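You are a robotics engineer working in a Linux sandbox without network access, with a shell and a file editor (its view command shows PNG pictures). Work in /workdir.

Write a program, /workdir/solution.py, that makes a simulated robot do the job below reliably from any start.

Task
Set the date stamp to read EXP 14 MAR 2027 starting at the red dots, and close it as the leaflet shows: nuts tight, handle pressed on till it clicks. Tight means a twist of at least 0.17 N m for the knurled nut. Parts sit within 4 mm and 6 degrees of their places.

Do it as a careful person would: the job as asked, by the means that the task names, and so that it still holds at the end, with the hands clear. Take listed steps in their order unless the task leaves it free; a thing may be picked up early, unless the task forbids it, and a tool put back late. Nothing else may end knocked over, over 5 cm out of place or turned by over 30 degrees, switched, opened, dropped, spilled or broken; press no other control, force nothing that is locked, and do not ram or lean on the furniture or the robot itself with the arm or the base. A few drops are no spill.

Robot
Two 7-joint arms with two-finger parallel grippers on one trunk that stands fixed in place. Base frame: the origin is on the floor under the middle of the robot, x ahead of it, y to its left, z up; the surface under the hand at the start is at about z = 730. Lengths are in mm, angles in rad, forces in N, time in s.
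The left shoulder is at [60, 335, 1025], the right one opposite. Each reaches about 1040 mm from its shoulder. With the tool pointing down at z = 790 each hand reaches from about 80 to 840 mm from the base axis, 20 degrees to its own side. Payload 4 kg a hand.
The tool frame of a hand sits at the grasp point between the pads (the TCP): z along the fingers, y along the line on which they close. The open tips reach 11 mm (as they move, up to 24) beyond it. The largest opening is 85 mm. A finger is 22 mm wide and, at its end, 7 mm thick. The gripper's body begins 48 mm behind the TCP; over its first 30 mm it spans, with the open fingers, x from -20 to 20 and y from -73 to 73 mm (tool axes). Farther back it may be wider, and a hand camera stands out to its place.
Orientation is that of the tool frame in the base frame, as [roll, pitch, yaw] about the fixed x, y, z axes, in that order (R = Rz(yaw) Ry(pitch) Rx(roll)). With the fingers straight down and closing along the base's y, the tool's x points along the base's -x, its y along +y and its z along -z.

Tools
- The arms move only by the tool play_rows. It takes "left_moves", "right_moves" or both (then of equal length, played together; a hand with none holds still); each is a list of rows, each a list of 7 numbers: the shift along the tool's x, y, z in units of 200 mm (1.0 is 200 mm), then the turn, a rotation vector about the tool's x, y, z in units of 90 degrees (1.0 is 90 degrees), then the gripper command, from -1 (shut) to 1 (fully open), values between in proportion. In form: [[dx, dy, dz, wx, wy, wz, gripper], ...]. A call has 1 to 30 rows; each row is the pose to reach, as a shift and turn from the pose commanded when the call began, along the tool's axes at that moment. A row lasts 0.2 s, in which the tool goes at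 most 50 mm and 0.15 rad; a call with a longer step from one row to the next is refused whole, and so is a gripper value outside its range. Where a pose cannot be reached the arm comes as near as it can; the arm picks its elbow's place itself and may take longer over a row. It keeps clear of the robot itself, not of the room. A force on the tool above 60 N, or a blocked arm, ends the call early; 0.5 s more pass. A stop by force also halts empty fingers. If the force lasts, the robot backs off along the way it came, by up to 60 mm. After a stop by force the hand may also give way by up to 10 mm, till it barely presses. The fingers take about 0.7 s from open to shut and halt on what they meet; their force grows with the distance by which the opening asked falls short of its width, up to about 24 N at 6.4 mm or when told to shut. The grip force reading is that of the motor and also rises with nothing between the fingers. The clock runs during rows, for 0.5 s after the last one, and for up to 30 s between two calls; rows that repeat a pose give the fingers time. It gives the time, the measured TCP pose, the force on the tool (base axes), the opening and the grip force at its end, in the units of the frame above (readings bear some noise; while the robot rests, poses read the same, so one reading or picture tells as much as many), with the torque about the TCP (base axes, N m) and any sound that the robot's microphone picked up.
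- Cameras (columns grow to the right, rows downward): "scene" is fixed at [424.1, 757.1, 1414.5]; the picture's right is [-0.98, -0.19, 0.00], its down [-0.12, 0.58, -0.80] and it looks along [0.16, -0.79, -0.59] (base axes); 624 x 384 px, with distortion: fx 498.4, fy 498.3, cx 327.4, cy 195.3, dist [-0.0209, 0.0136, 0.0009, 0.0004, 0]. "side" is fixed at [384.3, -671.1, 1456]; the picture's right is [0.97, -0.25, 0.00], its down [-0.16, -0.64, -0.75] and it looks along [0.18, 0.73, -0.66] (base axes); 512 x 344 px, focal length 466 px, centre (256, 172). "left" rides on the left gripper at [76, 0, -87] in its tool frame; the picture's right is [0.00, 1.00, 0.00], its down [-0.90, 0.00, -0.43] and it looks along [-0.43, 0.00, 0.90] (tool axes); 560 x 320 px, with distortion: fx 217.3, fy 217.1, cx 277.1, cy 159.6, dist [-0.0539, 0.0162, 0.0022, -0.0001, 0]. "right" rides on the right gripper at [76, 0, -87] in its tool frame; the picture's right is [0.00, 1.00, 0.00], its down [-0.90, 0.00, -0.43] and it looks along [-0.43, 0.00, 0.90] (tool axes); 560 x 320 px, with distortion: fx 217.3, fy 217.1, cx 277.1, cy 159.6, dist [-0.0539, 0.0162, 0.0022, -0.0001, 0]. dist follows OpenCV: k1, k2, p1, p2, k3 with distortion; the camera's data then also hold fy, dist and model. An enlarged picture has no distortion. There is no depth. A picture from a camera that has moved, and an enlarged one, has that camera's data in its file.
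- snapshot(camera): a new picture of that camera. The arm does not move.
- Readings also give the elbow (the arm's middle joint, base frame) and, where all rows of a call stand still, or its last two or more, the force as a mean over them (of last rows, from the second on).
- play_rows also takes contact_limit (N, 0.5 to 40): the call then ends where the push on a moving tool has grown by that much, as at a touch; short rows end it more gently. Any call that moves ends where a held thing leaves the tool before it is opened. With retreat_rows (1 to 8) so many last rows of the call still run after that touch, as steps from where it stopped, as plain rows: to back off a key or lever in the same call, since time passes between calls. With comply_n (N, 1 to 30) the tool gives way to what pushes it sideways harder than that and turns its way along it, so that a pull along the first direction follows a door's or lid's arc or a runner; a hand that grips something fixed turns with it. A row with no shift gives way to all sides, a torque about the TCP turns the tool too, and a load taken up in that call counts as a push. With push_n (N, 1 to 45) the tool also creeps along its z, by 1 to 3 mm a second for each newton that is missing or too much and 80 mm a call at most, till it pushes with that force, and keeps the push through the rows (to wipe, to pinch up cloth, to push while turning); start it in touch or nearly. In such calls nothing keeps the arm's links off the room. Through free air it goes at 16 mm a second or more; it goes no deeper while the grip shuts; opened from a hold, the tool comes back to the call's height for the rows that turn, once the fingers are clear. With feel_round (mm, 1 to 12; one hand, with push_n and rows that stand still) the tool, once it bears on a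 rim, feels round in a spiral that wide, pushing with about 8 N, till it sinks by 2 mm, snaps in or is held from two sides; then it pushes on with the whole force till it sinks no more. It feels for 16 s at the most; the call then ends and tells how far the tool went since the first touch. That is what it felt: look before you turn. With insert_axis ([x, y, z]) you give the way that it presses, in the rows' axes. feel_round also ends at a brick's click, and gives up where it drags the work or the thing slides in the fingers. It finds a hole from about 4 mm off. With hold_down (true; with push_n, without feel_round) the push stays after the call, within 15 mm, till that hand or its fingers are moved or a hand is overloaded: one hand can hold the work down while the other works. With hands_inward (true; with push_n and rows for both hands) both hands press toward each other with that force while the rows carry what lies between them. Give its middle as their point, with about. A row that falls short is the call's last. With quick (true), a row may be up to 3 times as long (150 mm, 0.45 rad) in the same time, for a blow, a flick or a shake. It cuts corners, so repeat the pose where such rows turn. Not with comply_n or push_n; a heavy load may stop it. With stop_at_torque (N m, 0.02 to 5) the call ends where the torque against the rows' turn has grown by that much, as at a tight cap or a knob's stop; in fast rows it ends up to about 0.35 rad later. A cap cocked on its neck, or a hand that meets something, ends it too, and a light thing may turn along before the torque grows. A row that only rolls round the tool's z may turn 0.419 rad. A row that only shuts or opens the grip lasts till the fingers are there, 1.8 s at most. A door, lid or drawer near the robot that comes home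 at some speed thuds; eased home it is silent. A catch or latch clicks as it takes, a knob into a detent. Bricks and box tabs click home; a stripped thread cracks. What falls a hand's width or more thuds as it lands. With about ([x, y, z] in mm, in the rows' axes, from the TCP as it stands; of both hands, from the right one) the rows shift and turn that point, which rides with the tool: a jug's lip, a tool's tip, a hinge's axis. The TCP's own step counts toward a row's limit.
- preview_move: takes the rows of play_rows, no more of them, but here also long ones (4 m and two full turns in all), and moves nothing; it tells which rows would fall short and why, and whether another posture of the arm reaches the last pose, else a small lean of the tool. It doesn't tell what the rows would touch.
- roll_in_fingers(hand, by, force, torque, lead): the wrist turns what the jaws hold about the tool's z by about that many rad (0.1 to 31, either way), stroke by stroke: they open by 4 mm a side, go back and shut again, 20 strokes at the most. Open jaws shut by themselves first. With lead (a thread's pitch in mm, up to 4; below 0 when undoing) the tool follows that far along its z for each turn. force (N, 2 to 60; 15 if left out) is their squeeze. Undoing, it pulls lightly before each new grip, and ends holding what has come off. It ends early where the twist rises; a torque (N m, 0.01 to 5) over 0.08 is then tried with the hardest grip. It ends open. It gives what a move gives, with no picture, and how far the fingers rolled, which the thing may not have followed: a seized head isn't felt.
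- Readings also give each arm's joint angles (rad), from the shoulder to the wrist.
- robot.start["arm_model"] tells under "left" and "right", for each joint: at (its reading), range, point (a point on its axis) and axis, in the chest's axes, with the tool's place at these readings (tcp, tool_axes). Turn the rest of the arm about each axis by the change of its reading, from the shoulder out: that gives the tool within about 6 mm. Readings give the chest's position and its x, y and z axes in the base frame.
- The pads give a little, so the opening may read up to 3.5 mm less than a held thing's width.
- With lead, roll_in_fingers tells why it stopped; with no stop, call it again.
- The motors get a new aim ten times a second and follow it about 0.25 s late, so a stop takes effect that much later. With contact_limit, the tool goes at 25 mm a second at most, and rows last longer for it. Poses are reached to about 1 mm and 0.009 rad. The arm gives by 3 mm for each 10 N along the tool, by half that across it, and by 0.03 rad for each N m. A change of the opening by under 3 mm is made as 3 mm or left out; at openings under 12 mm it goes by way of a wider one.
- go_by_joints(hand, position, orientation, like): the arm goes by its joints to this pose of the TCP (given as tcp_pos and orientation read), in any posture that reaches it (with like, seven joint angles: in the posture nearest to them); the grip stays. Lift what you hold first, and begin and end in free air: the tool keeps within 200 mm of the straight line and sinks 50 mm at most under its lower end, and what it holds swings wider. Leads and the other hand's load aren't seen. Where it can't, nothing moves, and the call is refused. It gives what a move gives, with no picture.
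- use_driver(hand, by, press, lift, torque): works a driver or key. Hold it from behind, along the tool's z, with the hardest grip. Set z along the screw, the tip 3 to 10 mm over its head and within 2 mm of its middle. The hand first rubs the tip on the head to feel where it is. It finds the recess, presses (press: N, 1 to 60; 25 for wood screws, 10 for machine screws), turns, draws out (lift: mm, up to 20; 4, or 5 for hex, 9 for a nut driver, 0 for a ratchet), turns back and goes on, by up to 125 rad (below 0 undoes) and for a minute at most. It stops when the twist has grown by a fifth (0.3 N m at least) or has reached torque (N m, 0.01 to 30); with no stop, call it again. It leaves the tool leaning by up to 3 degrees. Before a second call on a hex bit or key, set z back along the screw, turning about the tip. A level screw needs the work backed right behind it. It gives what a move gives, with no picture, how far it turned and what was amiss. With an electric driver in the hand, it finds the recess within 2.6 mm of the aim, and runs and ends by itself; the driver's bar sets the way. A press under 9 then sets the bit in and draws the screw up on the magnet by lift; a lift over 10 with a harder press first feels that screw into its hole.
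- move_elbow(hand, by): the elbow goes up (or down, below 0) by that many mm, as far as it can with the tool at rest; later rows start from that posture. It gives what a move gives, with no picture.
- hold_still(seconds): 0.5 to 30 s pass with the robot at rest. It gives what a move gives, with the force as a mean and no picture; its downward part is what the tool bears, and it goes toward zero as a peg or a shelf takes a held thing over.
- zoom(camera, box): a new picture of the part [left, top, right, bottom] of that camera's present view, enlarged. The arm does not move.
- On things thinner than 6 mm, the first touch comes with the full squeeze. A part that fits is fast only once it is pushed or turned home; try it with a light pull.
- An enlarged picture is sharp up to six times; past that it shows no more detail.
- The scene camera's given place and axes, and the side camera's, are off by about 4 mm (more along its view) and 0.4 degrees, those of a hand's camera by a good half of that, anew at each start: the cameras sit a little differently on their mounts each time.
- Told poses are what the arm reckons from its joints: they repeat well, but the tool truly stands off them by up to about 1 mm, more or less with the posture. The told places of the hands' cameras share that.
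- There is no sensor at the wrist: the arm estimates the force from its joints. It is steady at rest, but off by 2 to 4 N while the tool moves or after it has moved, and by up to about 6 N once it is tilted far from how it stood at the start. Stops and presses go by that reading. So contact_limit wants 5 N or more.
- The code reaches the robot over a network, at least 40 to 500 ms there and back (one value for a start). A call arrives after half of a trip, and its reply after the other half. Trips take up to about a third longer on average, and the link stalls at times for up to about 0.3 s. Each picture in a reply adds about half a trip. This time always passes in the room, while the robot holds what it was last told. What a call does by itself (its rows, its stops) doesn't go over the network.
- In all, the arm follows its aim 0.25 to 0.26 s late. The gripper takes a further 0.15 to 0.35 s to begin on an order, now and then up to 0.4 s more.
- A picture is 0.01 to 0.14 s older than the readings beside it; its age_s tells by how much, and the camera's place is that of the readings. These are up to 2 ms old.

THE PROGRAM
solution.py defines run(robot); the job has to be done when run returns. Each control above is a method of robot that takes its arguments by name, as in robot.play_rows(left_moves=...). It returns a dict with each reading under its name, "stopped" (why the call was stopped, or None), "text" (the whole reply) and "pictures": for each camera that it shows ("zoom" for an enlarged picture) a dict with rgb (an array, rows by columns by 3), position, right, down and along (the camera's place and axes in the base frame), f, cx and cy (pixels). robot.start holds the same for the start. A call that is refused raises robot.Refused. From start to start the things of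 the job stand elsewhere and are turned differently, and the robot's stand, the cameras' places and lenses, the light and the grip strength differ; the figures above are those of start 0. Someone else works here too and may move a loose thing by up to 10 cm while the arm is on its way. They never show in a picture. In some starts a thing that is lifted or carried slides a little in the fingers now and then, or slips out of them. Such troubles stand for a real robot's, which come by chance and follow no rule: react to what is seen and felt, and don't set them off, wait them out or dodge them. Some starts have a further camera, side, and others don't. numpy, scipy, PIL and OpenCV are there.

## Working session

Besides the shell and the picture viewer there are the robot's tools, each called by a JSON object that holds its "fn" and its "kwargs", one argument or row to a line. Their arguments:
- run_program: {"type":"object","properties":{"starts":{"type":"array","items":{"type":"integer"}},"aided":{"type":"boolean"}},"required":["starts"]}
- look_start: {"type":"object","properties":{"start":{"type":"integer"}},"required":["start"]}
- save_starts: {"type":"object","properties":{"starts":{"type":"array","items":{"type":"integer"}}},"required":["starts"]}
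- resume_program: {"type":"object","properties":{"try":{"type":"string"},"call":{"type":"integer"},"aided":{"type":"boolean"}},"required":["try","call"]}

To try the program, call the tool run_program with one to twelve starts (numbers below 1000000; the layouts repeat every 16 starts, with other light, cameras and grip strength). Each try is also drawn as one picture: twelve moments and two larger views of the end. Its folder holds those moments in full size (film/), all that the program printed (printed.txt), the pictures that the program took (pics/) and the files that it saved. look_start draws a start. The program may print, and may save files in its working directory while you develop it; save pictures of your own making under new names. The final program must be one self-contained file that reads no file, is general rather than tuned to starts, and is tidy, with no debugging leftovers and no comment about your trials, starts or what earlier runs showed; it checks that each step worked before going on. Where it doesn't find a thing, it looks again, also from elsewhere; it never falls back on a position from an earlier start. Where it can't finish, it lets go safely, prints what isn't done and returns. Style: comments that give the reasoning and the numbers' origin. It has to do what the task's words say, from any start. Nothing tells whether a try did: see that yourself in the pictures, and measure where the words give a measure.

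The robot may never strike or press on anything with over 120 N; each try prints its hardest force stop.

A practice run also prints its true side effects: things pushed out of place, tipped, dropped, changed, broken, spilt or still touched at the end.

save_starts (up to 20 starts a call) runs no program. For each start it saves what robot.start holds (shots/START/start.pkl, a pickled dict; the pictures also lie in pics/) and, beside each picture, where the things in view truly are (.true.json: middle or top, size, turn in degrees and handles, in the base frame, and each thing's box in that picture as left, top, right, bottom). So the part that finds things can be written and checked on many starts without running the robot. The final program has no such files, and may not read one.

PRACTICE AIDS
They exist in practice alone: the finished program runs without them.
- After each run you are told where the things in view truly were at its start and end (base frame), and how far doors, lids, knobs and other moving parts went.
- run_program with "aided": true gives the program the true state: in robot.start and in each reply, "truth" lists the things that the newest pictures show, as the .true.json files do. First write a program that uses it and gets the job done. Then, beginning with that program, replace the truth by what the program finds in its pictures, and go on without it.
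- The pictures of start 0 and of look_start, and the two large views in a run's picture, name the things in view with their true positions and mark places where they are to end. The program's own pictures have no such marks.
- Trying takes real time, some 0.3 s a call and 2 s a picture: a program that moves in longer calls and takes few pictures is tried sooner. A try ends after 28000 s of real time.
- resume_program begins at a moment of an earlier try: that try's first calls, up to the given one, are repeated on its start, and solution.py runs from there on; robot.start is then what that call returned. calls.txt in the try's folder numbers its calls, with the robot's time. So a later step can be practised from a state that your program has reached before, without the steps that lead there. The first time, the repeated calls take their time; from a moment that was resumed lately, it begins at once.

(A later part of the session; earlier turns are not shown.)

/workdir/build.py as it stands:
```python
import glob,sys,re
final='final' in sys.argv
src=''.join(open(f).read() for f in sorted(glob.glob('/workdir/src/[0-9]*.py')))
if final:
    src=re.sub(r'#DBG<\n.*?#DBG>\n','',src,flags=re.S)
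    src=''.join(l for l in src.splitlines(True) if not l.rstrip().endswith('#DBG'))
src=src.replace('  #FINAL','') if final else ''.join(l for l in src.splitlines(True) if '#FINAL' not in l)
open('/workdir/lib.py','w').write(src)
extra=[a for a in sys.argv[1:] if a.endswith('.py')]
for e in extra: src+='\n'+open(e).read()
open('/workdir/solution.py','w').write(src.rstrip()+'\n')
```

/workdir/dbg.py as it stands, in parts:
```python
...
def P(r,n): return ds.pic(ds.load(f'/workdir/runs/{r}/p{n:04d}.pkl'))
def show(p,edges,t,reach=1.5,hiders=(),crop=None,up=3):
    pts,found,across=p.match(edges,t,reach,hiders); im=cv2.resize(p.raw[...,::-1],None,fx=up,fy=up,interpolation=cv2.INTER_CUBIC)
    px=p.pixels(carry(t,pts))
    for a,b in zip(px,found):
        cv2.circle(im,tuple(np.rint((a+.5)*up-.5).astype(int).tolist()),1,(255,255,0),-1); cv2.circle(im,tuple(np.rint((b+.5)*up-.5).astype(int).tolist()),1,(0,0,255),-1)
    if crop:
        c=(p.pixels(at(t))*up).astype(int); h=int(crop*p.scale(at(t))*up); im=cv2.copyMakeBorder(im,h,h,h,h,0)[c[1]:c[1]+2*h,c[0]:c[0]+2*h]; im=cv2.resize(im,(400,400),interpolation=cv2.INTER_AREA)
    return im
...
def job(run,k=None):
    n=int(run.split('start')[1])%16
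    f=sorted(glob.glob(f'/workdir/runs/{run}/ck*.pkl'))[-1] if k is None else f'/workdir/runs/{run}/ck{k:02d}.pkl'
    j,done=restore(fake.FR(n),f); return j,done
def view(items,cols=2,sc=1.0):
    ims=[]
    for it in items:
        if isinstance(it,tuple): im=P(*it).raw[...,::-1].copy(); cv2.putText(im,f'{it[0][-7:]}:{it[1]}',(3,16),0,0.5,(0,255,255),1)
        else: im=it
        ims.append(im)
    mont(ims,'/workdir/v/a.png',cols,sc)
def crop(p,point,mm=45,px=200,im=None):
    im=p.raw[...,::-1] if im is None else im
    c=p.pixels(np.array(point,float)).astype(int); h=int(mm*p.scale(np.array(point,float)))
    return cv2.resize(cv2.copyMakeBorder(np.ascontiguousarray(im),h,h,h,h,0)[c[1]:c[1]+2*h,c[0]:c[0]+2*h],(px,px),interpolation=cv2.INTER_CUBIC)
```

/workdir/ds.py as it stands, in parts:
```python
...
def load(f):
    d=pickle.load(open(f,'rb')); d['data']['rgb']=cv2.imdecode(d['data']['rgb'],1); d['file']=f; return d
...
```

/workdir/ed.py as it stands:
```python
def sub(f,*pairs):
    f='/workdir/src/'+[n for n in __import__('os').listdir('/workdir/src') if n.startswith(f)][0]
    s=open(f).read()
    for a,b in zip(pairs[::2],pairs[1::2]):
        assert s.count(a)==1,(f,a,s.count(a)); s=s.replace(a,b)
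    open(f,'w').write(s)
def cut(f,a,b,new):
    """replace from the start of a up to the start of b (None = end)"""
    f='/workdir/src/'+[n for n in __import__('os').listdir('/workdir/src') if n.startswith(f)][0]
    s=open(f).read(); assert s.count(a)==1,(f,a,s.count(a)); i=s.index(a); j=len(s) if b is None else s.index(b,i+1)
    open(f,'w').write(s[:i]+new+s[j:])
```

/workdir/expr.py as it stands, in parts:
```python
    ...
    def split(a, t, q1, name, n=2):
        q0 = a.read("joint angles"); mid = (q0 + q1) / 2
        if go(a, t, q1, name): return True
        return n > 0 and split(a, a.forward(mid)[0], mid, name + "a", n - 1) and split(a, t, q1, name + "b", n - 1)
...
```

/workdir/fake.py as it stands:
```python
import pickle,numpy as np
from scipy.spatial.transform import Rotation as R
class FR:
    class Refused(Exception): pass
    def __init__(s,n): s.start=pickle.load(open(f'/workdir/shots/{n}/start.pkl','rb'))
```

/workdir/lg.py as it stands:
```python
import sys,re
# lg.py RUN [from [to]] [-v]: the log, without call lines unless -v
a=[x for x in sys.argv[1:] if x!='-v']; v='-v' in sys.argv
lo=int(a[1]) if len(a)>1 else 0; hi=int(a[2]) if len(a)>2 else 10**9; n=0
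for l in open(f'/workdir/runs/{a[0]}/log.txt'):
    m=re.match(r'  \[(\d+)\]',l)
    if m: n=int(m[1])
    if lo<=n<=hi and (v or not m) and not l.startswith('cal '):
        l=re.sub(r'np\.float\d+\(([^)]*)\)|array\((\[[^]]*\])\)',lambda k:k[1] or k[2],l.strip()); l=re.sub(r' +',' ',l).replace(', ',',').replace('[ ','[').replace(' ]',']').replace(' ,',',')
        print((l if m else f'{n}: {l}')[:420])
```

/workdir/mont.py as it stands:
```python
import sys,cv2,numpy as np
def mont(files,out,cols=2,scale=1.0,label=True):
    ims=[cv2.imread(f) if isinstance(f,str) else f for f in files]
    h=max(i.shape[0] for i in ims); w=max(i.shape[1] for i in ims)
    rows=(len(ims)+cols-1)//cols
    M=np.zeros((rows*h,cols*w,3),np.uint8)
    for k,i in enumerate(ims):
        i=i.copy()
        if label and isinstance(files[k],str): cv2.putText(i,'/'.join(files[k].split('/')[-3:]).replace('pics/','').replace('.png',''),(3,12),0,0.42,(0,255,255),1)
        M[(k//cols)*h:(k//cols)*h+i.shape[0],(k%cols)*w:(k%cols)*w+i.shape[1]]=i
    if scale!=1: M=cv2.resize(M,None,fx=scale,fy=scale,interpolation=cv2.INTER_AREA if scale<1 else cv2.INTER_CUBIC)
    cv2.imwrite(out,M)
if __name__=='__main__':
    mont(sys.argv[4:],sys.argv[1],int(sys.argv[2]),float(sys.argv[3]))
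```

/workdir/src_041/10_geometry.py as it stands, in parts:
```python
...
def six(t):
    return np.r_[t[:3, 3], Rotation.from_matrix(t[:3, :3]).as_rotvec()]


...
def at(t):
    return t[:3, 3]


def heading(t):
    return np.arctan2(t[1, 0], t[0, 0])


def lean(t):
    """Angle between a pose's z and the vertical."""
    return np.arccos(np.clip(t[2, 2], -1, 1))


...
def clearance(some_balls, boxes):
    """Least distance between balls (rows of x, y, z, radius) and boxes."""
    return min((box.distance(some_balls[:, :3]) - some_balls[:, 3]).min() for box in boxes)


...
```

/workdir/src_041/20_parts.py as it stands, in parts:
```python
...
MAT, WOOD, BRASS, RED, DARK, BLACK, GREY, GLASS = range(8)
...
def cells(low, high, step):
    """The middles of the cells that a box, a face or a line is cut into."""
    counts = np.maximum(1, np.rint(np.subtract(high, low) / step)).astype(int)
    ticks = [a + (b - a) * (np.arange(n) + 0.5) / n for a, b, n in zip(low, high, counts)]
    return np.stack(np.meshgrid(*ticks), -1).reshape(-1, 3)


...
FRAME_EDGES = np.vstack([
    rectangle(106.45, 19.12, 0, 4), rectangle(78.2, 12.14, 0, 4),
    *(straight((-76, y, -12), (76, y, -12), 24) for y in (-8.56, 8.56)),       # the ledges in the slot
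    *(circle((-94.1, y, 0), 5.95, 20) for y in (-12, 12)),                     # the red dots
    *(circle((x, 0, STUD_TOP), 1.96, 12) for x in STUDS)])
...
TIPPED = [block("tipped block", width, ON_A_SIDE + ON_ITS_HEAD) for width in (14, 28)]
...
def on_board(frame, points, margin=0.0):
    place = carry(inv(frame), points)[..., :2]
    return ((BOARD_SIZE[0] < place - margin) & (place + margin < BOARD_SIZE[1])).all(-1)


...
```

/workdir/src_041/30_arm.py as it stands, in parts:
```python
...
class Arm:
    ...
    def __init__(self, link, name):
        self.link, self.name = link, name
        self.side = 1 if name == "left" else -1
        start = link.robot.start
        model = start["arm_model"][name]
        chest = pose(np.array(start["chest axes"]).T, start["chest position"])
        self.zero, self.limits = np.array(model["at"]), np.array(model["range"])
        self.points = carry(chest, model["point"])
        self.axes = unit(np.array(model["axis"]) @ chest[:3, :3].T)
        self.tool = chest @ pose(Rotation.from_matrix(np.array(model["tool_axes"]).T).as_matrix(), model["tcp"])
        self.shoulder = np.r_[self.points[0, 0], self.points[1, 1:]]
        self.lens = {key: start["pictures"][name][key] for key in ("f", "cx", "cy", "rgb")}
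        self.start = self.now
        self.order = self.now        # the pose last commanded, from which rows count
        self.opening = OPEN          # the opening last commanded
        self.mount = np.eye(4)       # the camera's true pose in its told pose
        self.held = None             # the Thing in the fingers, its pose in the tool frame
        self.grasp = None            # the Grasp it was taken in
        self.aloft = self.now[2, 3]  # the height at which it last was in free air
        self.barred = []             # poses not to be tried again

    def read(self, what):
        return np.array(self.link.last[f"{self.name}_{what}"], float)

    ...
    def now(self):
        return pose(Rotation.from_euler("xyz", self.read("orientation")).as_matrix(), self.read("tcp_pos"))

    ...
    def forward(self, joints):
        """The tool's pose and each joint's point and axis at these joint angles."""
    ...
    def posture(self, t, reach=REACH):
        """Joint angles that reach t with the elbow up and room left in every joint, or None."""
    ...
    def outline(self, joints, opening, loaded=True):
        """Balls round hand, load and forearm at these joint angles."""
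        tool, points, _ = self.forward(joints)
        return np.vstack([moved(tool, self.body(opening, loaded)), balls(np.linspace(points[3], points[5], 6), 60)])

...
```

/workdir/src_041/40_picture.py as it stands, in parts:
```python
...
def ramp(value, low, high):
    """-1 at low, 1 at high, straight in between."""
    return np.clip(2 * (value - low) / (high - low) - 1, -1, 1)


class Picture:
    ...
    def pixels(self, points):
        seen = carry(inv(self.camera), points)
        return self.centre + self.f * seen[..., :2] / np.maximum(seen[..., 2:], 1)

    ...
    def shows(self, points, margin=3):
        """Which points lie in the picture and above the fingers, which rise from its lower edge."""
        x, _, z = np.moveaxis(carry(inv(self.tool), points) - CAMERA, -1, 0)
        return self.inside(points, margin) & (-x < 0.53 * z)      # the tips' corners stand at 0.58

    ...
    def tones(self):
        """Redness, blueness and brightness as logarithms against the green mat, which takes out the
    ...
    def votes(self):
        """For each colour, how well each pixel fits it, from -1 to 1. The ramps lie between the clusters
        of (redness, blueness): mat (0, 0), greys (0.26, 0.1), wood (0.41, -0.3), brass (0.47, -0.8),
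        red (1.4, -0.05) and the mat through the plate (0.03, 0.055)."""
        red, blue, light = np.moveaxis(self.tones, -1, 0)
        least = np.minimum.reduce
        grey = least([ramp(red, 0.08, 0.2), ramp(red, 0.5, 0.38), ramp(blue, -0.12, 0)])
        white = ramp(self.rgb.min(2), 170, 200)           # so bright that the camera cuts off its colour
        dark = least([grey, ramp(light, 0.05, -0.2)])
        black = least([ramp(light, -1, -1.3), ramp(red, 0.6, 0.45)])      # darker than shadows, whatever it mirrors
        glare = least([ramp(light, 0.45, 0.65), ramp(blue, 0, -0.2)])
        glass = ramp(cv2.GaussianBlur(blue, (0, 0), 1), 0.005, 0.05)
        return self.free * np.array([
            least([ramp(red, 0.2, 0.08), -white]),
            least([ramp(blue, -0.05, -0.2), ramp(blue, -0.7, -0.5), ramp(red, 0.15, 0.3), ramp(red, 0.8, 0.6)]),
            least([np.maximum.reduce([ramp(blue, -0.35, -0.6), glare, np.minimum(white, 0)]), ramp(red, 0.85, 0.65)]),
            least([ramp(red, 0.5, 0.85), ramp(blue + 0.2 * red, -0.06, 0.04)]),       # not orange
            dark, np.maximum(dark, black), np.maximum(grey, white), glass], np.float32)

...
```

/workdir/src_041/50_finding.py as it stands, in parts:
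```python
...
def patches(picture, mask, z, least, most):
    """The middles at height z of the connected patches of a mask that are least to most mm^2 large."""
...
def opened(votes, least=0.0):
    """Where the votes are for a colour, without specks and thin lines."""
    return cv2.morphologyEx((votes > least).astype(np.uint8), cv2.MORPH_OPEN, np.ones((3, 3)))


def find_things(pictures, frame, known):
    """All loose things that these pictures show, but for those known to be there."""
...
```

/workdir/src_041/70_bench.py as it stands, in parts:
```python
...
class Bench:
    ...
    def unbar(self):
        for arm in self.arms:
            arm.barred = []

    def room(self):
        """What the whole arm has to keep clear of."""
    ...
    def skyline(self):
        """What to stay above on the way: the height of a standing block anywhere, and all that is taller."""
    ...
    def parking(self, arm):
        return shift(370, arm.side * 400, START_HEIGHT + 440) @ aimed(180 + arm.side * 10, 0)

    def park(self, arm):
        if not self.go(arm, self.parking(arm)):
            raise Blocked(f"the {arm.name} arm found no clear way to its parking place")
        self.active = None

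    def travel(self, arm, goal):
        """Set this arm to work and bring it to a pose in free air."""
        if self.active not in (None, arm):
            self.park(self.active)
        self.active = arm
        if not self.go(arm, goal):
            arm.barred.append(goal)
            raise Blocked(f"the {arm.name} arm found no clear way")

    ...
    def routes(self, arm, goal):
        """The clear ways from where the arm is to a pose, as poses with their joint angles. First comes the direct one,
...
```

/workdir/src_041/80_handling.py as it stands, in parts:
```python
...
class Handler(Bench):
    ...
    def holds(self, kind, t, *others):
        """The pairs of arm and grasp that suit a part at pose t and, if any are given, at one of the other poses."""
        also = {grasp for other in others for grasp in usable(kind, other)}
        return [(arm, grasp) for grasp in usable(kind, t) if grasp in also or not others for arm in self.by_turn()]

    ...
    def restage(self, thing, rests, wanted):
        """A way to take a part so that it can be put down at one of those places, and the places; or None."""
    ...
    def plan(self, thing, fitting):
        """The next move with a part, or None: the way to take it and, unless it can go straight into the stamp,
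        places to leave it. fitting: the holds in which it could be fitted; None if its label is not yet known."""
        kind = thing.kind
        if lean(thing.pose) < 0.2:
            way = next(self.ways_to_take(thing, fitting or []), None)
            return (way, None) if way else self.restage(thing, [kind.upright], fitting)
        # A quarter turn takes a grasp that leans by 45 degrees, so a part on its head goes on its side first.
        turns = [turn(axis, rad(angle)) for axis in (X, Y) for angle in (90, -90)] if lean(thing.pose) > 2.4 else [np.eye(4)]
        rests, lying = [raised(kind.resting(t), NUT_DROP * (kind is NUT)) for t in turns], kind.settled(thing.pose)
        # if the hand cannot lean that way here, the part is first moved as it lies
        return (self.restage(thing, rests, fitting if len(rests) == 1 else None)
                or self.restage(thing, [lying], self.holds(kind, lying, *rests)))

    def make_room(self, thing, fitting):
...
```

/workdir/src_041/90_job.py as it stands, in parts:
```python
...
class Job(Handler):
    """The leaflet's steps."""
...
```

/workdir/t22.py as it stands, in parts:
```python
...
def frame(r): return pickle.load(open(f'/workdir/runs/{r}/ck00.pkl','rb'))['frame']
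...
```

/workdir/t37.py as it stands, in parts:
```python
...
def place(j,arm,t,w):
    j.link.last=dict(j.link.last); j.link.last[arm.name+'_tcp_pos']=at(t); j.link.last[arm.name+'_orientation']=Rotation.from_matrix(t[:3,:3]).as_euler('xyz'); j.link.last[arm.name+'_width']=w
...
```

```bash
cd /workdir && cat > e_tmp.py <<'E'
from ed import *
sub('70','''    def travel(self, arm, goal):''','''    def unfold(self, arm):
        """An arm may start with its shoulder turned over, by half a turn of the first and the third joint.
        In the parking place the upper arm stands upright, so there both can turn back while the hand stays."""
        joints, parked = arm.read("joint angles"), arm.posture(self.parking(arm))
        if abs(joints[0]) > np.pi / 2:
            turned_over = parked + (joints[0] - parked[0]) * np.array([1, 0, 1, 0, 0, 0, 0])
            arm.swing(arm.forward(turned_over)[0], turned_over)

    def travel(self, arm, goal):''',
'''        for arm in self.arms:
            self.park(arm)
''','''        for arm in self.arms:
            self.unfold(arm)
            self.park(arm)
''')
sub('40','''        dark = least([grey, ramp(light, 0.05, -0.2)])
''','''        # wood in so strong a light that its red is cut off keeps only a third of its yellowness
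        pale = least([ramp(self.rgb[..., 0], 235, 250), ramp(blue, 0.05, -0.07), -white])
        dark = least([grey, ramp(light, 0.05, -0.2)])
''','''            least([ramp(blue, -0.05, -0.2), ramp(blue, -0.7, -0.5), ramp(red, 0.15, 0.3), ramp(red, 0.8, 0.6)]),
''','''            least([np.maximum(ramp(blue, -0.05, -0.2), pale), ramp(blue, -0.7, -0.5),
                   ramp(red, 0.15, 0.3), ramp(red, 0.8, 0.6)]),
''')
sub('80','''        # if the hand cannot lean that way here, the part is first moved as it lies
        return (self.restage(thing, rests, fitting if len(rests) == 1 else None)
                or self.restage(thing, [lying], self.holds(kind, lying, *rests)))
''','''        # If the hand cannot lean that way here, the part is first moved as it lies. So is one from beside the board,
        # where a leaning hand could meet other things on the table.
        moves = [(rests, fitting if len(rests) == 1 else None), ([lying], self.holds(kind, lying, *rests))]
        if not on_board(self.frame, at(thing.pose)):
            moves.reverse()
        return next(filter(None, (self.restage(thing, *move) for move in moves)), None)
''')
E
python3 e_tmp.py && python3 build.py && cat > t43.py <<'E'
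from t37 import *
import pickle,sys
def ik(arm,q,t):
    q=q.copy()
    for _ in range(40):
        tool,points,axes=arm.forward(q); miss=np.r_[at(t)-at(tool),300*cv2.Rodrigues(t[:3,:3]@tool[:3,:3].T)[0].ravel()]
        J=np.vstack([np.cross(axes,at(tool)-points).T,300*axes.T]); s=np.linalg.solve(J.T@J+25*np.eye(7),J.T@miss); q+=s*min(1,.1/max(1e-9,abs(s).max()))
    return q
for f in sorted(glob.glob('shots/*/start.pkl'),key=lambda f:int(f.split('/')[1])):
    n=int(f.split('/')[1]); j=Job(fake.FR(n))
    for arm in j.arms:
        t=arm.now.copy(); t[2,3]=1150; q=ik(arm,arm.read('joint angles'),t); place(j,arm,t,85.3); j.link.last[arm.name+'_joint angles']=q
        def swing(goal,joints):
            boxes=j.skyline(); print(n,'unfold',at(goal).round(),joints,[round(clearance(arm.outline(x,85),boxes)) for x in np.linspace(q,joints,10)])
            place(j,arm,goal,85.3); j.link.last[arm.name+'_joint angles']=joints
        arm.swing=swing; j.unfold(arm)
        r=next(j.routes(arm,j.parking(arm)),None)
        if r is None or len(r)>1: print(n,arm.name,r and [at(t).round() for t,_ in r])
E
python3 t43.py; python3 - <<'E'
from dbg import *
j,_=job('041_start120')
for n in (153,156,158,160,162,164):
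    p=P('041_start120',n); p.arm.link=j.link
    print(n,[(t.kind.name,t.kind.half[0],at(t.pose).round(1).tolist(),round(np.degrees(lean(t.pose))),round(t.match,2)) for t in find_things([p],j.frame,j.fitted) if t.kind.label is None])
E
```

```text
122 unfold [ 377.  376. 1183.] [2.53 0.02 2.75 1.44 0.01 1.68 0.04] [5, 21, 38, 56, 75, 94, 113, 119, 99, 83]
913 unfold [ 378.  377. 1182.] [2.44 0.02 2.66 1.44 0.01 1.68 0.04] [-10, 8, 27, 46, 66, 87, 108, 114, 96, 83]
918 unfold [ 378.  377. 1183.] [2.47 0.02 2.69 1.44 0.01 1.68 0.04] [-8, 9, 28, 47, 67, 88, 108, 116, 97, 83]
153 [('handle', np.float64(17.475), [756.8, -254.7, 758.3], 84, np.float64(0.82))]
156 [('handle', np.float64(17.475), [757.1, -254.5, 758.3], 84, np.float64(0.8))]
158 [('tipped block', np.float64(7.0), [701.7, -367.6, 737.9], 90, np.float64(0.51))]
160 [('handle', np.float64(17.475), [756.7, -254.4, 758.3], 84, np.float64(0.78))]
162 [('handle', np.float64(17.475), [757.2, -254.6, 758.3], 84, np.float64(0.81)), ('tipped block', np.float64(7.0), [702.3, -367.8, 737.9], 90, np.float64(0.52))]
164 [('tipped block', np.float64(7.0), [701.1, -366.0, 741.9], 90, np.float64(0.22))]
```

```bash
cd /workdir && cat > e_tmp.py <<'E'
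from ed import *
sub('30','''        self.shoulder = np.r_[self.points[0, 0], self.points[1, 1:]]
''','''        self.shoulder = self.forward(np.zeros(7))[1][1]
''')
E
python3 e_tmp.py && python3 build.py && python3 - <<'E'
from dbg import *
for n in (0,122,2,941): print([a.shoulder for a in Job(fake.FR(n)).arms])
ims=[]
for n in (156,158,160,164):
    p=P('041_start120',n); pt=(702,-368,744)
    w=((p.votes[WOOD]+1)*127).astype(np.uint8)
    ims+=[crop(p,pt,45,260),crop(p,pt,45,260,np.dstack([w,w,w]))]
    u=p.pixels(np.array(pt)+cells((-10,-14,0),(10,10,0),1)).astype(int); print(n,np.percentile(p.rgb[u[:,1],u[:,0]],[10,50,90],axis=0).round().tolist(),np.percentile(p.tones[u[:,1],u[:,0]],[10,50,90],axis=0).round(2).tolist())
view(ims,4,1)
E
```

```text
[array([  59.96,  335.41, 1024.8 ]), array([  59.98, -335.41, 1024.8 ])]
[array([  60.08,  335.3 , 1024.8 ]), array([  60.1 , -335.43, 1024.8 ])]
[array([  60.2 ,  335.18, 1024.7 ]), array([  60.19, -335.59, 1024.7 ])]
[array([  59.99,  335.25, 1024.7 ]), array([  59.97, -335.44, 1024.7 ])]
156 [[254.0, 214.0, 140.0], [255.0, 224.0, 153.0], [255.0, 238.0, 169.0]] [[0.21, -0.19, 0.32], [0.27, -0.15, 0.37], [0.31, -0.11, 0.43]]
158 [[254.0, 218.0, 154.0], [255.0, 227.0, 164.0], [255.0, 238.0, 178.0]] [[0.22, -0.11, 0.4], [0.27, -0.09, 0.44], [0.3, -0.05, 0.48]]
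160 [[252.0, 223.0, 158.0], [255.0, 231.0, 168.0], [255.0, 243.0, 182.0]] [[0.21, -0.1, 0.37], [0.25, -0.08, 0.41], [0.29, -0.05, 0.46]]
164 [[254.0, 225.0, 158.0], [255.0, 234.0, 169.0], [255.0, 246.0, 183.0]] [[0.2, -0.11, 0.38], [0.24, -0.08, 0.42], [0.28, -0.05, 0.47]]
```

View /workdir/v/a.png

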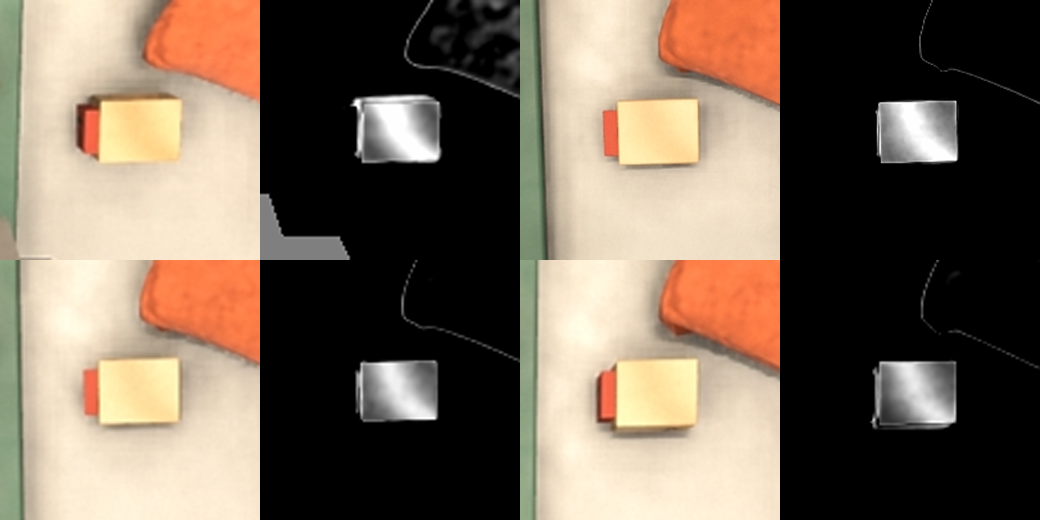

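```bash
cd /workdir && cat > e_tmp.py <<'E'
from ed import *
sub('40','''        # wood in so strong a light that its red is cut off keeps only a third of its yellowness
        pale = least([ramp(self.rgb[..., 0], 235, 250), ramp(blue, 0.05, -0.07), -white])
''','''        wood = least([ramp(blue, -0.05, -0.2), ramp(red, 0.15, 0.3)])
        # wood in so strong a light that its red is cut off keeps only a third of its yellowness
        pale = least([ramp(self.rgb[..., 0], 235, 250), ramp(blue, 0.04, -0.06), ramp(self.rgb[..., 2], 215, 190)])
''','''            least([np.maximum(ramp(blue, -0.05, -0.2), pale), ramp(blue, -0.7, -0.5),
                   ramp(red, 0.15, 0.3), ramp(red, 0.8, 0.6)]),
''','''            least([np.maximum(wood, pale), ramp(blue, -0.7, -0.5), ramp(red, 0.8, 0.6)]),
''')
E
python3 e_tmp.py && python3 build.py && cat > t44.py <<'E'
from dbg import *
import sys,re,os
j,_=job('041_start120')
def names(ts): return [(t.kind.name,float(t.kind.half[0]),at(t.pose).round().tolist(),round(np.degrees(lean(t.pose))),round(float(t.match),2)) for t in ts]
for n in (153,156,158,160,162,164):
    p=P('041_start120',n); p.arm.link=j.link
    print(n,names(t for t in find_things([p],j.frame,j.fitted) if t.kind in TIPPED))
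for d in sorted(glob.glob('runs/04[01]_start*')+glob.glob('runs/035_start*')):
    r=d[5:]
    if not os.path.exists(d+'/ck00.pkl'): continue
    j,_=job(r,0); last=pickle.load(open(d+'/ck00.pkl','rb'))['calls'] if (pickle:=__import__('pickle')) else 0
    ns=[n for f in sorted(glob.glob(d+'/p0*.pkl')) if 41<=(n:=int(f[-8:-4]))<=last]
    ps=[P(r,n) for n in ns]
    for p in ps: p.arm.link=j.link
    f=find_things(ps,j.frame,[]); print(r,len(f),len(j.things),names(t for t in f if t.kind in TIPPED),names(t for t in j.things if t.kind in TIPPED),flush=True)
E
timeout 570 python3 t44.py
```

```text
153 []
156 []
158 [('tipped block', 7.0, [702.0, -368.0, 738.0], 90, 0.89)]
160 [('tipped block', 7.0, [701.0, -368.0, 738.0], 90, 0.69)]
162 [('tipped block', 7.0, [703.0, -368.0, 738.0], 90, 0.68)]
164 [('tipped block', 7.0, [702.0, -367.0, 738.0], 90, 0.64)]
035_start100 16 16 [] []
035_start101 16 16 [] []
035_start102 16 16 [] []
035_start103 16 16 [] []
035_start92 16 16 [] []
035_start93 16 16 [] []
035_start94 16 16 [] []
035_start95 16 16 [] []
035_start96 16 16 [] []
035_start97 16 16 [] []
035_start98 17 17 [('tipped block', 7.0, [718.0, 340.0, 742.0], 90, 0.22)] [('tipped block', 7.0, [718.0, 340.0, 742.0], 90, 1.0)]
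035_start99 16 16 [] []
040_start104 16 16 [('tipped block', 7.0, [703.0, -368.0, 738.0], 90, 0.61)] [('tipped block', 7.0, [703.0, -368.0, 738.0], 90, 1.0)]
040_start105 16 16 [] []
040_start106 16 16 [] []
040_start107 17 17 [] []
040_start109 16 16 [] []
040_start110 16 16 [] []
040_start111 16 16 [] []
040_start112 16 16 [] []
040_start113 16 16 [] []
040_start114 16 16 [] []
040_start115 17 17 [] []
041_start116 19 19 [] []
041_start117 16 16 [] []
041_start118 16 16 [] []
041_start119 16 16 [] []
041_start120 16 15 [('tipped block', 7.0, [703.0, -367.0, 738.0], 90, 0.7)] []
041_start121 16 16 [] []
041_start123 16 16 [] []
041_start124 16 16 [] []
041_start125 16 16 [] []
041_start126 16 16 [] []
041_start127 16 16 [] []
```

```bash
cd /workdir && python3 - <<'E'
from dbg import *
j,_=job('041_start120'); p=P('041_start120',156); p.arm.link=j.link
print([(t.kind.name,at(t.pose).round().tolist(),round(t.match,2)) for t in find_things([p],j.frame,j.fitted)])
print(patches(p,opened(p.votes[WOOD]),738,50,5000), p.shows(np.array([[702,-368,738.],[690,-368,738],[714,-368,738],[690,-368,730]])))
E
python3 lg.py 041_start116 | grep -n "" | awk 'NR<=4' | cut -c1-700;  python3 lg.py 041_start116 | sed -n '/done 8/,/done 9/p' | cut -c1-250
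```

```text
[('2', [718.0, -305.0, 759.0], np.float32(0.97)), ('handle', [757.0, -255.0, 758.0], np.float64(0.8))]
[[ 694.8  -127.84  738.  ]
 [ 701.96 -372.45  738.  ]
 [ 719.66 -476.35  738.  ]
 [ 738.95 -447.58  738.  ]
 [ 871.8  -185.72  738.  ]
 [ 765.66 -478.23  738.  ]
 [ 717.89 -301.94  738.  ]
 [ 779.2  -478.95  738.  ]] [ True False  True False]
1:23: frame right [574.63 45.28 761.79] 0.08 0.8922929631402585 [-1.72 -0.87 -0.57 1.67 3.24 0.34]
2:40: frame left [576.13 45.72 763.14] -0.34 0.7179930795847751 [-1.59 -1.02 2.03 1.14 0.17 0.15]
3:70: stock 1[300,-142,761]/0:0.95 7[336,48,761]/0:0.94 MAR[451,-124,761]/0:0.95 5[543,-85,761]/0:0.94 4[508,-85,761]/0:0.94 2[635,-46,761]/0:0.96 0[671,91,761]/0:0.99 2[766,49,761]/0:0.95 MAY[742,-93,761]/0:0.95 3[818,-4,761]/0:0.95 EXP[795,-114,761]/0:0.96 handle[742,101,760]/84:0.79 wedge[741,-134,758]/0:0.79 nut[414,60,751]/0:0.78 nut[215,-45,751]/180:0.47 nut[317,193,751]/0:0.96 nut[244,-49,751]/0:0.30 nut[176,24,
4:70: == done 0 at call 70
301: == done 8 at call 301
303: stock MAY[742,-95,761]/0:0.99 wedge[740,-137,758]/0:0.97
303: faces [1.0,0.5,1.0,0.5,0.34,0.5,0.26,0.53,0.68,0.37,0.66,0.28,0.75,0.35,0.75,0.35]
309: faces [0.44,0.3,0.44,0.3,0.38,0.3,0.37,0.28,0.46,0.33,0.4,0.27,0.34,0.26,0.34,0.27]
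309: views ([740.6,-133.9,760.6],90,0.47) ([741.8,-134.1,772.3],83,0.46) None
309: pick wedge right [740.6 -133.9 760.6] [742.8 -153.4 777.3] [-78. 45.] 30.0 [0. 16.6 19.6] 0.98
312: seen None
312: MISSED the wedge has moved
320: stock MAY[740,-94,761]/0:0.98 3[815,-5,761]/0:0.98 wedge[657,-126,758]/0:0.82
322: stock wedge[656,-127,758]/0:0.96
322: faces [1.0,0.57,1.0,0.57,0.3,0.45,0.28,0.45,0.74,0.18,0.71,0.28,0.67,0.42,0.67,0.42]
322: pick wedge right [656.3 -126.5 758.5] [650.8 -126.8 785.] [2. 0.] 38.0 [5.5 0. 26.5] 0.56
325: seen ([1.65,0.02,0.],0.28,1.0)
328: seen ([0.5,-0.03,0.],-0.08,0.97)
330: lift [0. 27. 50.] [0. 27. 0.]
333: held ([0.6,0.,-0.],[0.,0.,0.],1.0)
334: local [1.17 0.58 0.] 0.86
339: seat [0.59 0.64 13.2] [0 0 0]
342: seat [0.5 0.04 13.1] [0. -0.9 0.]
345: seat [-0.12 0.54 13.4] [0. 0.9 0.]
348: seat [0.7 0.24 13.1] [0. -1.7 0.]
351: seat [0.58 0.04 13.1] [0. 1.7 0.]
354: seat [0.59 0.15 13.3] [1.5 0. 0.]
357: seat [0.1 -0.25 13.] [1.5 -0.9 0.]
360: seat [-1.00e-02 4.50e-01 1.31e+01] [1.5 0.9 0.]
363: seat [0.4 0.25 12.9] [1.5 -1.7 0.]
366: seat [-0.02 0.35 13.1] [1.5 1.7 0.]
369: seat [0.7 -0.37 12.9] [-1.5 0. 0.]
372: seat [0.2 0.33 12.9] [-1.5 -0.9 0.]
375: seat [0.59 -0.07 13.1] [-1.5 0.9 0.]
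378: seat [0.7 0.13 12.9] [-1.5 -1.7 0.]
381: seat [0.08 0.63 13.1] [-1.5 1.7 0.]
382: MISSED the wedge does not go into its place
383: put [455.5 -53.6 758.5] [-0. 0.]
385: held ([-0.68,0.,0.],[0.,0.,0.],1.0)
391: stock wedge[452,-53,758]/0:0.98
391: faces [1.0,0.32,1.0,0.32,0.32,0.48,0.32,0.47,0.75,0.28,0.68,0.36,0.72,0.47,0.72,0.47]
391: pick wedge right [452.7 -53.1 758.5] [447.2 -53. 785.] [-1. 0.] 38.0 [5.5 0. 26.5] 0.56
393: seen ([1.45,0.14,0.],0.15,1.0)
396: seen ([0.64,0.09,0.],0.32,0.81)
398: lift [0. 0. 50.] [0. 0. 0.]
401: held ([0.96,0.,-0.],[0.,0.,0.],1.0)
402: local [0.43 0.77 0.] 0.85
407: seat [1.07 -0.15 13.2] [0 0 0]
410: seat [0.17 0.15 13.1] [0. -0.9 0.]
413: seat [0.16 0.45 13.1] [0. 0.9 0.]
416: seat [0.18 -0.65 13.1] [0. -1.7 0.]
419: seat [0.56 0.25 13.1] [0. 1.7 0.]
422: seat [0.67 -0.34 13.1] [1.5 0. 0.]
425: seat [0.17 0.35 13.] [1.5 -0.9 0.]
428: seat [0.36 -0.04 13.3] [1.5 0.9 0.]
431: seat [-0.22 -0.15 12.9] [1.5 -1.7 0.]
434: seat [0.66 0.36 13.1] [1.5 1.7 0.]
437: seat [0.37 0.14 12.9] [-1.5 0. 0.]
440: seat [0.37 0.04 12.9] [-1.5 -0.9 0.]
443: seat [0.46 0.14 12.8] [-1.5 0.9 0.]
446: seat [0.37 0.44 12.7] [-1.5 -1.7 0.]
449: seat [0.76 0.04 12.8] [-1.5 1.7 0.]
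450: MISSED the wedge does not go into its place
451: put [455.5 -53.6 758.5] [-0. 0.]
453: held ([-0.27,0.,-0.],[0.,0.,0.],0.95)
459: stock wedge[453,-53,758]/0:0.98
459: faces [1.0,0.38,1.0,0.41,0.33,0.48,0.38,0.47,0.68,0.26,0.75,0.3,0.7,0.35,0.7,0.35]
459: pick wedge right [453.9 -53.4 758.5] [448.4 -53.3 785.] [-1. 0.] 38.0 [5.5 0. 26.5] 0.56
461: seen ([1.38,0.25,0.],0.22,1.0)
464: seen ([0.51,0.09,0.],-0.05,0.81)
466: lift [0. 0. 50.] [0. 0. 0.]
469: held ([0.84,0.,-0.],[0.,0.,0.],1.0)
470: local [-1.14 0.68 0.] 0.84
475: seat [0.96 0.65 13.4] [0 0 0]
478: seat [0.37 0.14 13.3] [0. -0.9 0.]
481: seat [0.16 -0.46 13.1] [0. 0.9 0.]
484: seat [-0.53 1.04 5.6] [0. -1.7 0.]
485: follow 0.1
489: check ([-0.09,-0.72,0.],0.91)
489: == done 9 at call 489
```

```bash
cd /workdir && python3 lg.py 041_start116 | sed -n '/done 13/,$p' | cut -c1-250; echo; python3 lg.py 041_start126 | sed -n '/done 8/,/done 9/p;/done 13/,$p' | cut -c1-220
```

```text
631: == done 13 at call 631
633: stock 3[814,-4,761]/0:0.99 handle[739,101,760]/84:0.88
633: pick handle left [739.2 100.9 759.9] [751.1 87.3 778.5] [131. 6.] 52.0 [-16.7 0. 20.] 1.12
637: seen ([-1.31,1.,0.],0.99,0.85)
640: seen ([-0.56,0.86,0.],-0.49,0.73)
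643: lift [0. 0. 50.] [0. 0. 0.]
644: put [455.5 -53.6 759.9] [180. 6.]
651: stock handle[461,-53,760]/84:0.90
651: pick handle left [460.7 -53.4 759.9] [488.7 -52.7 776.5] [-179. 29.] 52.0 [-13.7 0. 29.6] 1.12
653: seen ([-3.55,0.54,0.],-2.22,0.88)
656: seen ([-1.09,-0.37,0.],-0.25,0.82)
659: lift [0. 0. 50.] [0. 0. 0.]
660: put [396.5 106.8 779.] [-0. 55.]
667: stock handle[395,109,779]/0:0.86
667: pick handle left [394.8 108.5 779.] [388.9 98.1 770.4] [61. 55.] 51.0 [12. 0. -8.6] 0.89
668: MISSED the left arm found no clear way
670: stock handle[395,108,779]/0:0.87
670: pick handle left [394.8 108.4 779.] [406.1 112.3 770.4] [-161. 55.] 51.0 [12. 0. -8.6] 0.89
673: seen ([-1.49,-0.04,0.],-0.37,0.71)
676: seen None
676: MISSED the handle has moved
683: stock handle[396,108,779]/0:0.80
685: stock handle[395,108,779]/0:0.66
690: views ([394.5,108.3,778.4],0,0.72) ([394.7,108.4,778.],0,0.72) ([394.5,108.3,778.4],0,0.72)
690: flat [394.4 108.5 779.]
690: pick handle left [394.4 108.5 779.] [394.6 96.5 770.4] [91. 55.] 51.0 [12. 0. -8.6] 0.89
693: seen ([-1.12,-0.85,0.],-2.52,0.83)
696: seen ([-0.15,-1.,0.],0.07,0.77)
698: lift [0. 0. 50.] [0. 0. 0.]
701: held ([0.03,-1.12,0.11],[-0.,-0.32,-0.],0.8)
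702: local [-0.16 -1.57 0.] 0.34
706: seat [0.33 -0.61 15.97] [0. 0. 0.]
709: seat [0.22 0.05 15.97] [-0.6 1. 0.]
712: seat [0.23 -0.86 16.37] [0.6 -1. 0.]
715: seat [0.42 -0.31 1.27] [-1.2 0. 0.]
720: over left (0,0,95.5) 0
721: local [0.29 0.19 0.] 0.59
724: pressed 15 -1.4
725: == done 14 at call 725

329: == done 8 at call 329
331: stock handle[725,-161,759]/84:0.85
331: MISSED the wedge is not where it was
340: stock 3[647,-166,760]/0:0.99 handle[725,-161,759]/84:0.85 wedge[712,-205,757]/0:0.28
342: stock 3[646,-165,760]/0:0.99 wedge[709,-208,757]/0:0.34
342: faces [0.18,0.12,0.18,0.12,0.25,0.23,0.3,0.19,0.26,0.32,0.25,0.25,0.2,0.18,0.27,0.18]
349: faces [0.19,0.23,0.17,0.24,0.26,0.24,0.22,0.24,0.27,0.24,0.24,0.22,0.22,0.24,0.23,0.25]
349: views None None None
349: MISSED the wedge does not look the same from other sides
357: stock 3[645,-164,760]/0:0.99 handle[724,-160,759]/84:0.82
386: stock 3[646,-164,760]/0:0.98 MAY[555,-90,760]/0:0.99 5[566,110,760]/0:0.98 handle[724,-160,759]/84:0.85 wedge[712,-202,757]/0:0.45 nut[729,261,750]/0:0.84 nut[744,213,750]/0:0.82 plate[791,75,748]/0:0.84
388: stock wedge[715,-210,750]/90:0.71
388: faces [0.41,0.94,0.41,0.94,0.36,0.44,0.36,0.45,0.33,0.46,0.39,0.7,0.38,0.68,0.4,0.68]
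394: faces [0.95,0.43,0.95,0.43,0.35,0.35,0.35,0.35,0.71,0.33,0.73,0.25,0.66,0.37,0.66,0.34]
394: views ([713.5,-206.7,754.],0,0.94) ([713.5,-206.7,754.],0,0.94) ([713.5,-206.7,754.],0,0.93)
394: flat [713.4 -204.5 757.4]
396: stock handle[725,-161,759]/84:0.89
396: pick handle right [724.9 -161.2 758.8] [735.8 -146.7 777.5] [-127. 6.] 52.0 [-16.7 0. 20.] 1.12
400: seen ([-2.17,-0.21,0.],0.87,0.84)
403: seen ([-2.66,-2.12,0.],0.88,0.69)
406: lift [0. 0. 50.] [0. 0. 0.]
407: put [596.4 -5. 758.8] [90. 6.]
439: stock MAY[556,-90,760]/0:0.98 3[646,-164,760]/0:0.98 5[565,110,760]/0:0.99 handle[595,-10,759]/84:0.83 wedge[713,-205,757]/0:0.32 nut[729,262,750]/0:0.84 nut[745,213,750]/0:0.86 plate[791,75,748]/0:0.86
469: stock 5[567,110,760]/0:0.99 3[647,-165,760]/0:0.98 MAY[557,-90,760]/0:0.98 handle[597,-11,759]/84:0.85 wedge[715,-208,754]/90:0.22 nut[745,212,750]/0:0.87 nut[729,261,750]/0:0.86 plate[792,74,748]/0:0.80
471: stock wedge[714,-210,750]/90:0.72
471: faces [0.5,0.94,0.5,0.94,0.35,0.4,0.4,0.34,0.5,0.49,0.47,0.63,0.32,0.63,0.32,0.63]
477: faces [0.9,0.49,0.9,0.49,0.36,0.31,0.32,0.4,0.7,0.3,0.68,0.31,0.69,0.35,0.69,0.35]
477: views ([713.1,-206.3,754.5],0,0.9) ([713.1,-206.3,754.5],0,0.89) ([713.8,-212.,745.7],0,0.44)
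477: flat [713.1 -204.7 757.4]
477: pick wedge right [713.1 -204.7 757.4] [709.6 -208.9 783.9] [51. 0.] 38.0 [5.5 0. 26.5] 0.56
481: seen ([0.01,-0.55,0.],0.44,0.99)
484: seen ([1.07,0.54,0.],0.16,0.97)
487: lift [0. 30. 50.] [0. 30. 0.]
491: held ([0.14,0.,0.],[0.,0.,0.],1.0)
492: local [-0. 0.73 0.] 0.9
497: seat [0.15 0.01 0.3] [0 0 0]
501: check ([1.21,0.31,0.],0.91)
501: == done 9 at call 501
622: == done 13 at call 622
624: stock MAY[557,-90,760]/0:0.99 handle[598,-11,759]/84:0.90
624: pick handle right [597.5 -10.9 758.8] [596.8 -38.9 775.5] [89. 29.] 52.0 [-13.7 0. 29.6] 1.12
628: seen ([-1.,0.7,0.],-0.77,0.88)
631: seen ([0.09,0.93,0.],0.07,0.84)
634: lift [0. 0. 50.] [0. 0. 0.]
635: put [596.5 195. 777.9] [-75. 55.]
643: stock handle[598,198,778]/0:0.87
643: pick handle left [598.5 197.5 777.9] [594.1 208.7 769.3] [-69. 55.] 51.0 [12. 0. -8.6] 0.89
647: seen ([0.92,1.35,0.],-0.45,0.85)
650: seen ([-0.13,-0.02,0.],-2.25,0.8)
652: lift [0. 0. 50.] [0. 0. 0.]
658: held ([-5.17,-1.64,-0.99],[-0.,7.38,0.],0.67)
658: MISSED the handle has slid in the fingers
658: put [596.4 -5. 777.9] [-15. 55.]
660: held None
667: stock MAY[557,-90,760]/0:0.99 handle[600,-6,778]/0:0.88
667: pick handle left [600. -5.8 777.9] [592.8 3.8 769.3] [-53. 55.] 51.0 [12. 0. -8.6] 0.89
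670: seen ([-0.65,0.97,0.],-0.0,0.88)
673: seen ([-0.16,0.12,0.],-0.57,0.83)
675: lift [0. 0. 50.] [0. 0. 0.]
682: held ([-0.79,-1.63,0.29],[0.,-4.07,-0.01],0.71)
683: local [-0.99 0.6 0.] 0.6
687: seat [-0.05 -0.14 16.1] [0. 0. 0.]
690: seat [0.45 -0.28 15.8] [-0.6 1. 0.]
693: seat [0.25 0.4 16.] [0.6 -1. 0.]
696: seat [-0.05 0.06 16.] [-1.2 0. 0.]
699: seat [-0.35 0.8 15.7] [-0.6 -1. 0.]
702: seat [0.45 0.12 16.1] [0.6 1. 0.]
705: seat [0.15 -0.14 15.8] [1.2 0. 0.]
708: seat [0.45 0.12 15.8] [-1.8 1. 0.]
711: seat [-0.65 0.1 15.5] [-1.8 -1. -0.]
714: seat [0.25 -0.12 15.8] [0. 2.1 0.]
717: seat [-0.65 -0.16 14.4] [-0. -2.1 0.]
720: seat [0.15 -0.18 15.5] [1.8 1. 0.]
723: seat [0.35 0.2 15.6] [1.8 -1. 0.]
726: seat [-0.05 0.28 15.6] [-1.2 2.1 0.]
729: seat [0.15 -0.26 15.2] [1.2 -2.1 0.]
732: seat [0.05 0.86 15.5] [-2.4 0. 0.]
735: seat [0.65 0.24 0.9] [-1.2 -2.1 0.]
741: over left (0,0,95.5) 0
742: local [0.58 -0.55 0.] 0.91
745: pressed 15 -0.7
746: == done 14 at call 746
```

```bash
cd /workdir && for d in runs/03[35]_start* runs/04[01]_start*; do echo -n "${d#runs/} "; grep -h "^frame " $d/log.txt | sed -E 's/ +/ /g; s/\[ /[/g; s/(0\.[0-9]{2})[0-9]+ \[.*/\1/; s/frame //' | tr '\n' ' '; echo; done | cut -c1-130
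```

```text
033_start80 right [694.96 25.25 760.16] -90.0 0.89 left [695.38 24.83 760.27] -89.92 0.90 
033_start81 right [694.96 75.65 760.88] -89.95 0.87 left [695.66 75.5 761.29] -89.85 0.89 
033_start82 right [694.88 25.57 762.16] -90.0 0.89 left [694.42 24.44 760.41] -90.13 0.88 
033_start83 left [574.82 45.77 761.8 ] -0.01 0.86 right [575.34 44.58 761.56] -0.16 0.85 
033_start84 left [574.86 44.86 761.25] -0.1 0.90 right [574.74 44.97 760.58] -0.24 0.88 
033_start85 left [695.2 -24.08 761.99] -89.74 0.85 right [694.13 -25.25 762.16] -89.81 0.84 
033_start86 left [694.34 74.38 760.79] -89.82 0.89 right [695.98 74.71 759.34] -89.92 0.89 
033_start87 right [694.84 -25.19 761.82] -89.9 0.84 left [695.4 -26.24 761.19] -89.84 0.88 
033_start88 right [695.41 -25.19 761.2 ] -89.94 0.90 left [694.88 -24.3 761.62] -89.92 0.84 
033_start89 left [694.81 75.35 760.24] -89.87 0.82 right [694.18 74.2 761.74] -89.81 0.85 
033_start90 left [695.36 24.92 760.72] -89.93 0.87 right [694.97 24.59 761.91] -89.86 0.87 
033_start91 left [574.41 44.69 759.58] 0.08 0.85 right [575.18 44.86 761. ] 0.01 0.89 
035_start100 right [575.05 45.21 761.25] 0.03 0.90 left [574.6 45.46 761.08] 0.15 0.90 
035_start101 right [695. -25.22 760.42] -90.12 0.88 left [695.62 -25.04 761.02] -89.87 0.85 
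035_start102 right [694.58 75.27 762.47] -90.27 0.81 left [694.41 75.25 760.94] -90.05 0.87 
035_start103 right [695.19 -25.89 761.09] -89.76 0.88 left [694.86 -25.77 760.42] -89.41 0.87 
035_start92 right [625.34 -5.36 759.93] 0.51 0.81 left [624.81 -4.73 761.27] 0.04 0.93 
035_start93 right [695.81 -124.55 760.98] -89.78 0.90 left [694.63 -124.77 761.26] -90.08 0.87 
035_start94 left [694.82 75.04 760.85] -89.94 0.88 right [695.38 73.97 761.08] -89.82 0.84 
035_start95 left [695.37 24.98 760.92] -89.89 0.85 right [694.77 24.85 761.41] -89.8 0.87 
035_start96 right [694.83 24.51 761.08] -89.98 0.88 left [694.92 24.7 760.6 ] -89.68 0.87 
035_start97 left [695.07 74.85 760.75] -89.81 0.85 right [694.9 74.62 761.35] -89.93 0.89 
035_start98 right [693.91 25.14 762.05] -89.92 0.84 left [694.87 25.35 760.73] -89.83 0.82 
035_start99 right [574.55 44.85 761.55] 0.16 0.86 left [575.08 44.77 761.14] 0.13 0.91 
040_start104 left [695.67 -24.37 760.86] -89.96 0.85 right [694.83 -25.44 760.43] -89.54 0.89 
040_start105 left [694.37 75.42 760.54] -89.91 0.87 right [694.68 75.66 761.02] -89.6 0.85 
040_start106 right [694.89 25.68 760.91] -89.88 0.88 left [695.21 24.39 760.66] -90.04 0.90 
040_start107 right [575.23 44.59 760.87] -0.12 0.86 left [575.56 45.16 760.52] -0.29 0.90 
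040_start108 left [624.14 -3.61 761.17] 0.19 0.91 
040_start109 right [693.45 -123.94 760.57] -89.91 0.86 left [694.22 -124.84 760.81] -90.01 0.87 
040_start110 right [694.52 74.79 761.83] -89.77 0.88 left [695.9 74.91 761.52] -89.5 0.85 
040_start111 right [695.44 25.14 760.82] -90.01 0.87 left [694.33 24.71 760.58] -89.94 0.82 
040_start112 right [694.94 24.86 760.97] -89.87 0.87 left [694.81 24.28 760.88] -89.8 0.87 
040_start113 right [694.6 75.43 760.38] -90.07 0.85 left [695.52 75.08 760.75] -90.05 0.88 
040_start114 left [694.38 24.93 761.42] -89.7 0.89 right [695.66 24.37 762.2 ] -90.12 0.82 
040_start115 left [573.8 46.89 759.12] 0.15 0.82 right [575.16 45.5 760.59] -0.08 0.90 
041_start116 right [574.63 45.28 761.79] 0.08 0.89 left [576.13 45.72 763.14] -0.34 0.71 
041_start117 right [695.87 -25.13 760.59] -90.04 0.89 left [695.04 -25.25 760.72] -90.1 0.83 
041_start118 right [695.03 73.64 761.59] -89.83 0.83 left [694.63 74.92 761.29] -89.99 0.81 
041_start119 right [694.14 -24.85 762.45] -89.96 0.87 left [694.9 -24.54 759.8 ] -89.74 0.89 
041_start120 right [694.69 -24.87 760.74] -89.67 0.88 left [694.76 -25.52 761.07] -89.84 0.88 
041_start121 left [694.49 74.52 760.24] -89.89 0.88 right [695.36 75.28 761.31] -89.79 0.86 
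041_start122 
041_start123 right [576. 44.45 761.34] 0.11 0.87 left [574.75 46.06 760.96] 0.17 0.89 
041_start124 right [625.42 -3.78 760.71] 0.01 0.87 left [624.42 -2.66 761.37] 0.2 0.83 
041_start125 right [695.75 -124.88 760.47] -90.09 0.89 left [695.9 -126.22 760.34] -89.62 0.89 
041_start126 right [695.05 75.43 762.01] -89.95 0.87 left [696.41 74.99 760.75] -90.02 0.88 
041_start127 right [696.4 24.22 760.45] -89.87 0.88 left [694.81 25.09 760.24] -89.95 0.86 
```

```bash
cd /workdir && python3 - <<'E'
from dbg import *
r='041_start116'
ns=[n for f in sorted(glob.glob(f'runs/{r}/p0*.pkl')) if 24<=(n:=int(f[-8:-4]))<=40]
print(ns)
j,_=job(r,0); print(j.frame[:3,3],np.degrees(heading(j.frame)),[six(a.mount)*(1,1,1,1e3,1e3,1e3) for a in j.arms])
ims=[]
for n in ns:
    p=P(r,n); p.arm.mount=j.arms[0].mount
    ims.append(cv2.resize(show(p,FRAME_EDGES,j.frame,1.5,up=2),None,fx=.5,fy=.5,interpolation=cv2.INTER_AREA))
view(ims,3,1)
E
```

```text
[26, 27, 28, 30, 31, 32, 34, 35, 36, 38, 39, 40]
[576.13  45.72 762.46] -0.3401543439071912 [array([-1.8 , -0.72,  2.75,  2.13,  1.15,  0.36]), array([-1.42, -0.53, -1.11,  2.76,  2.68,  1.44])]
```

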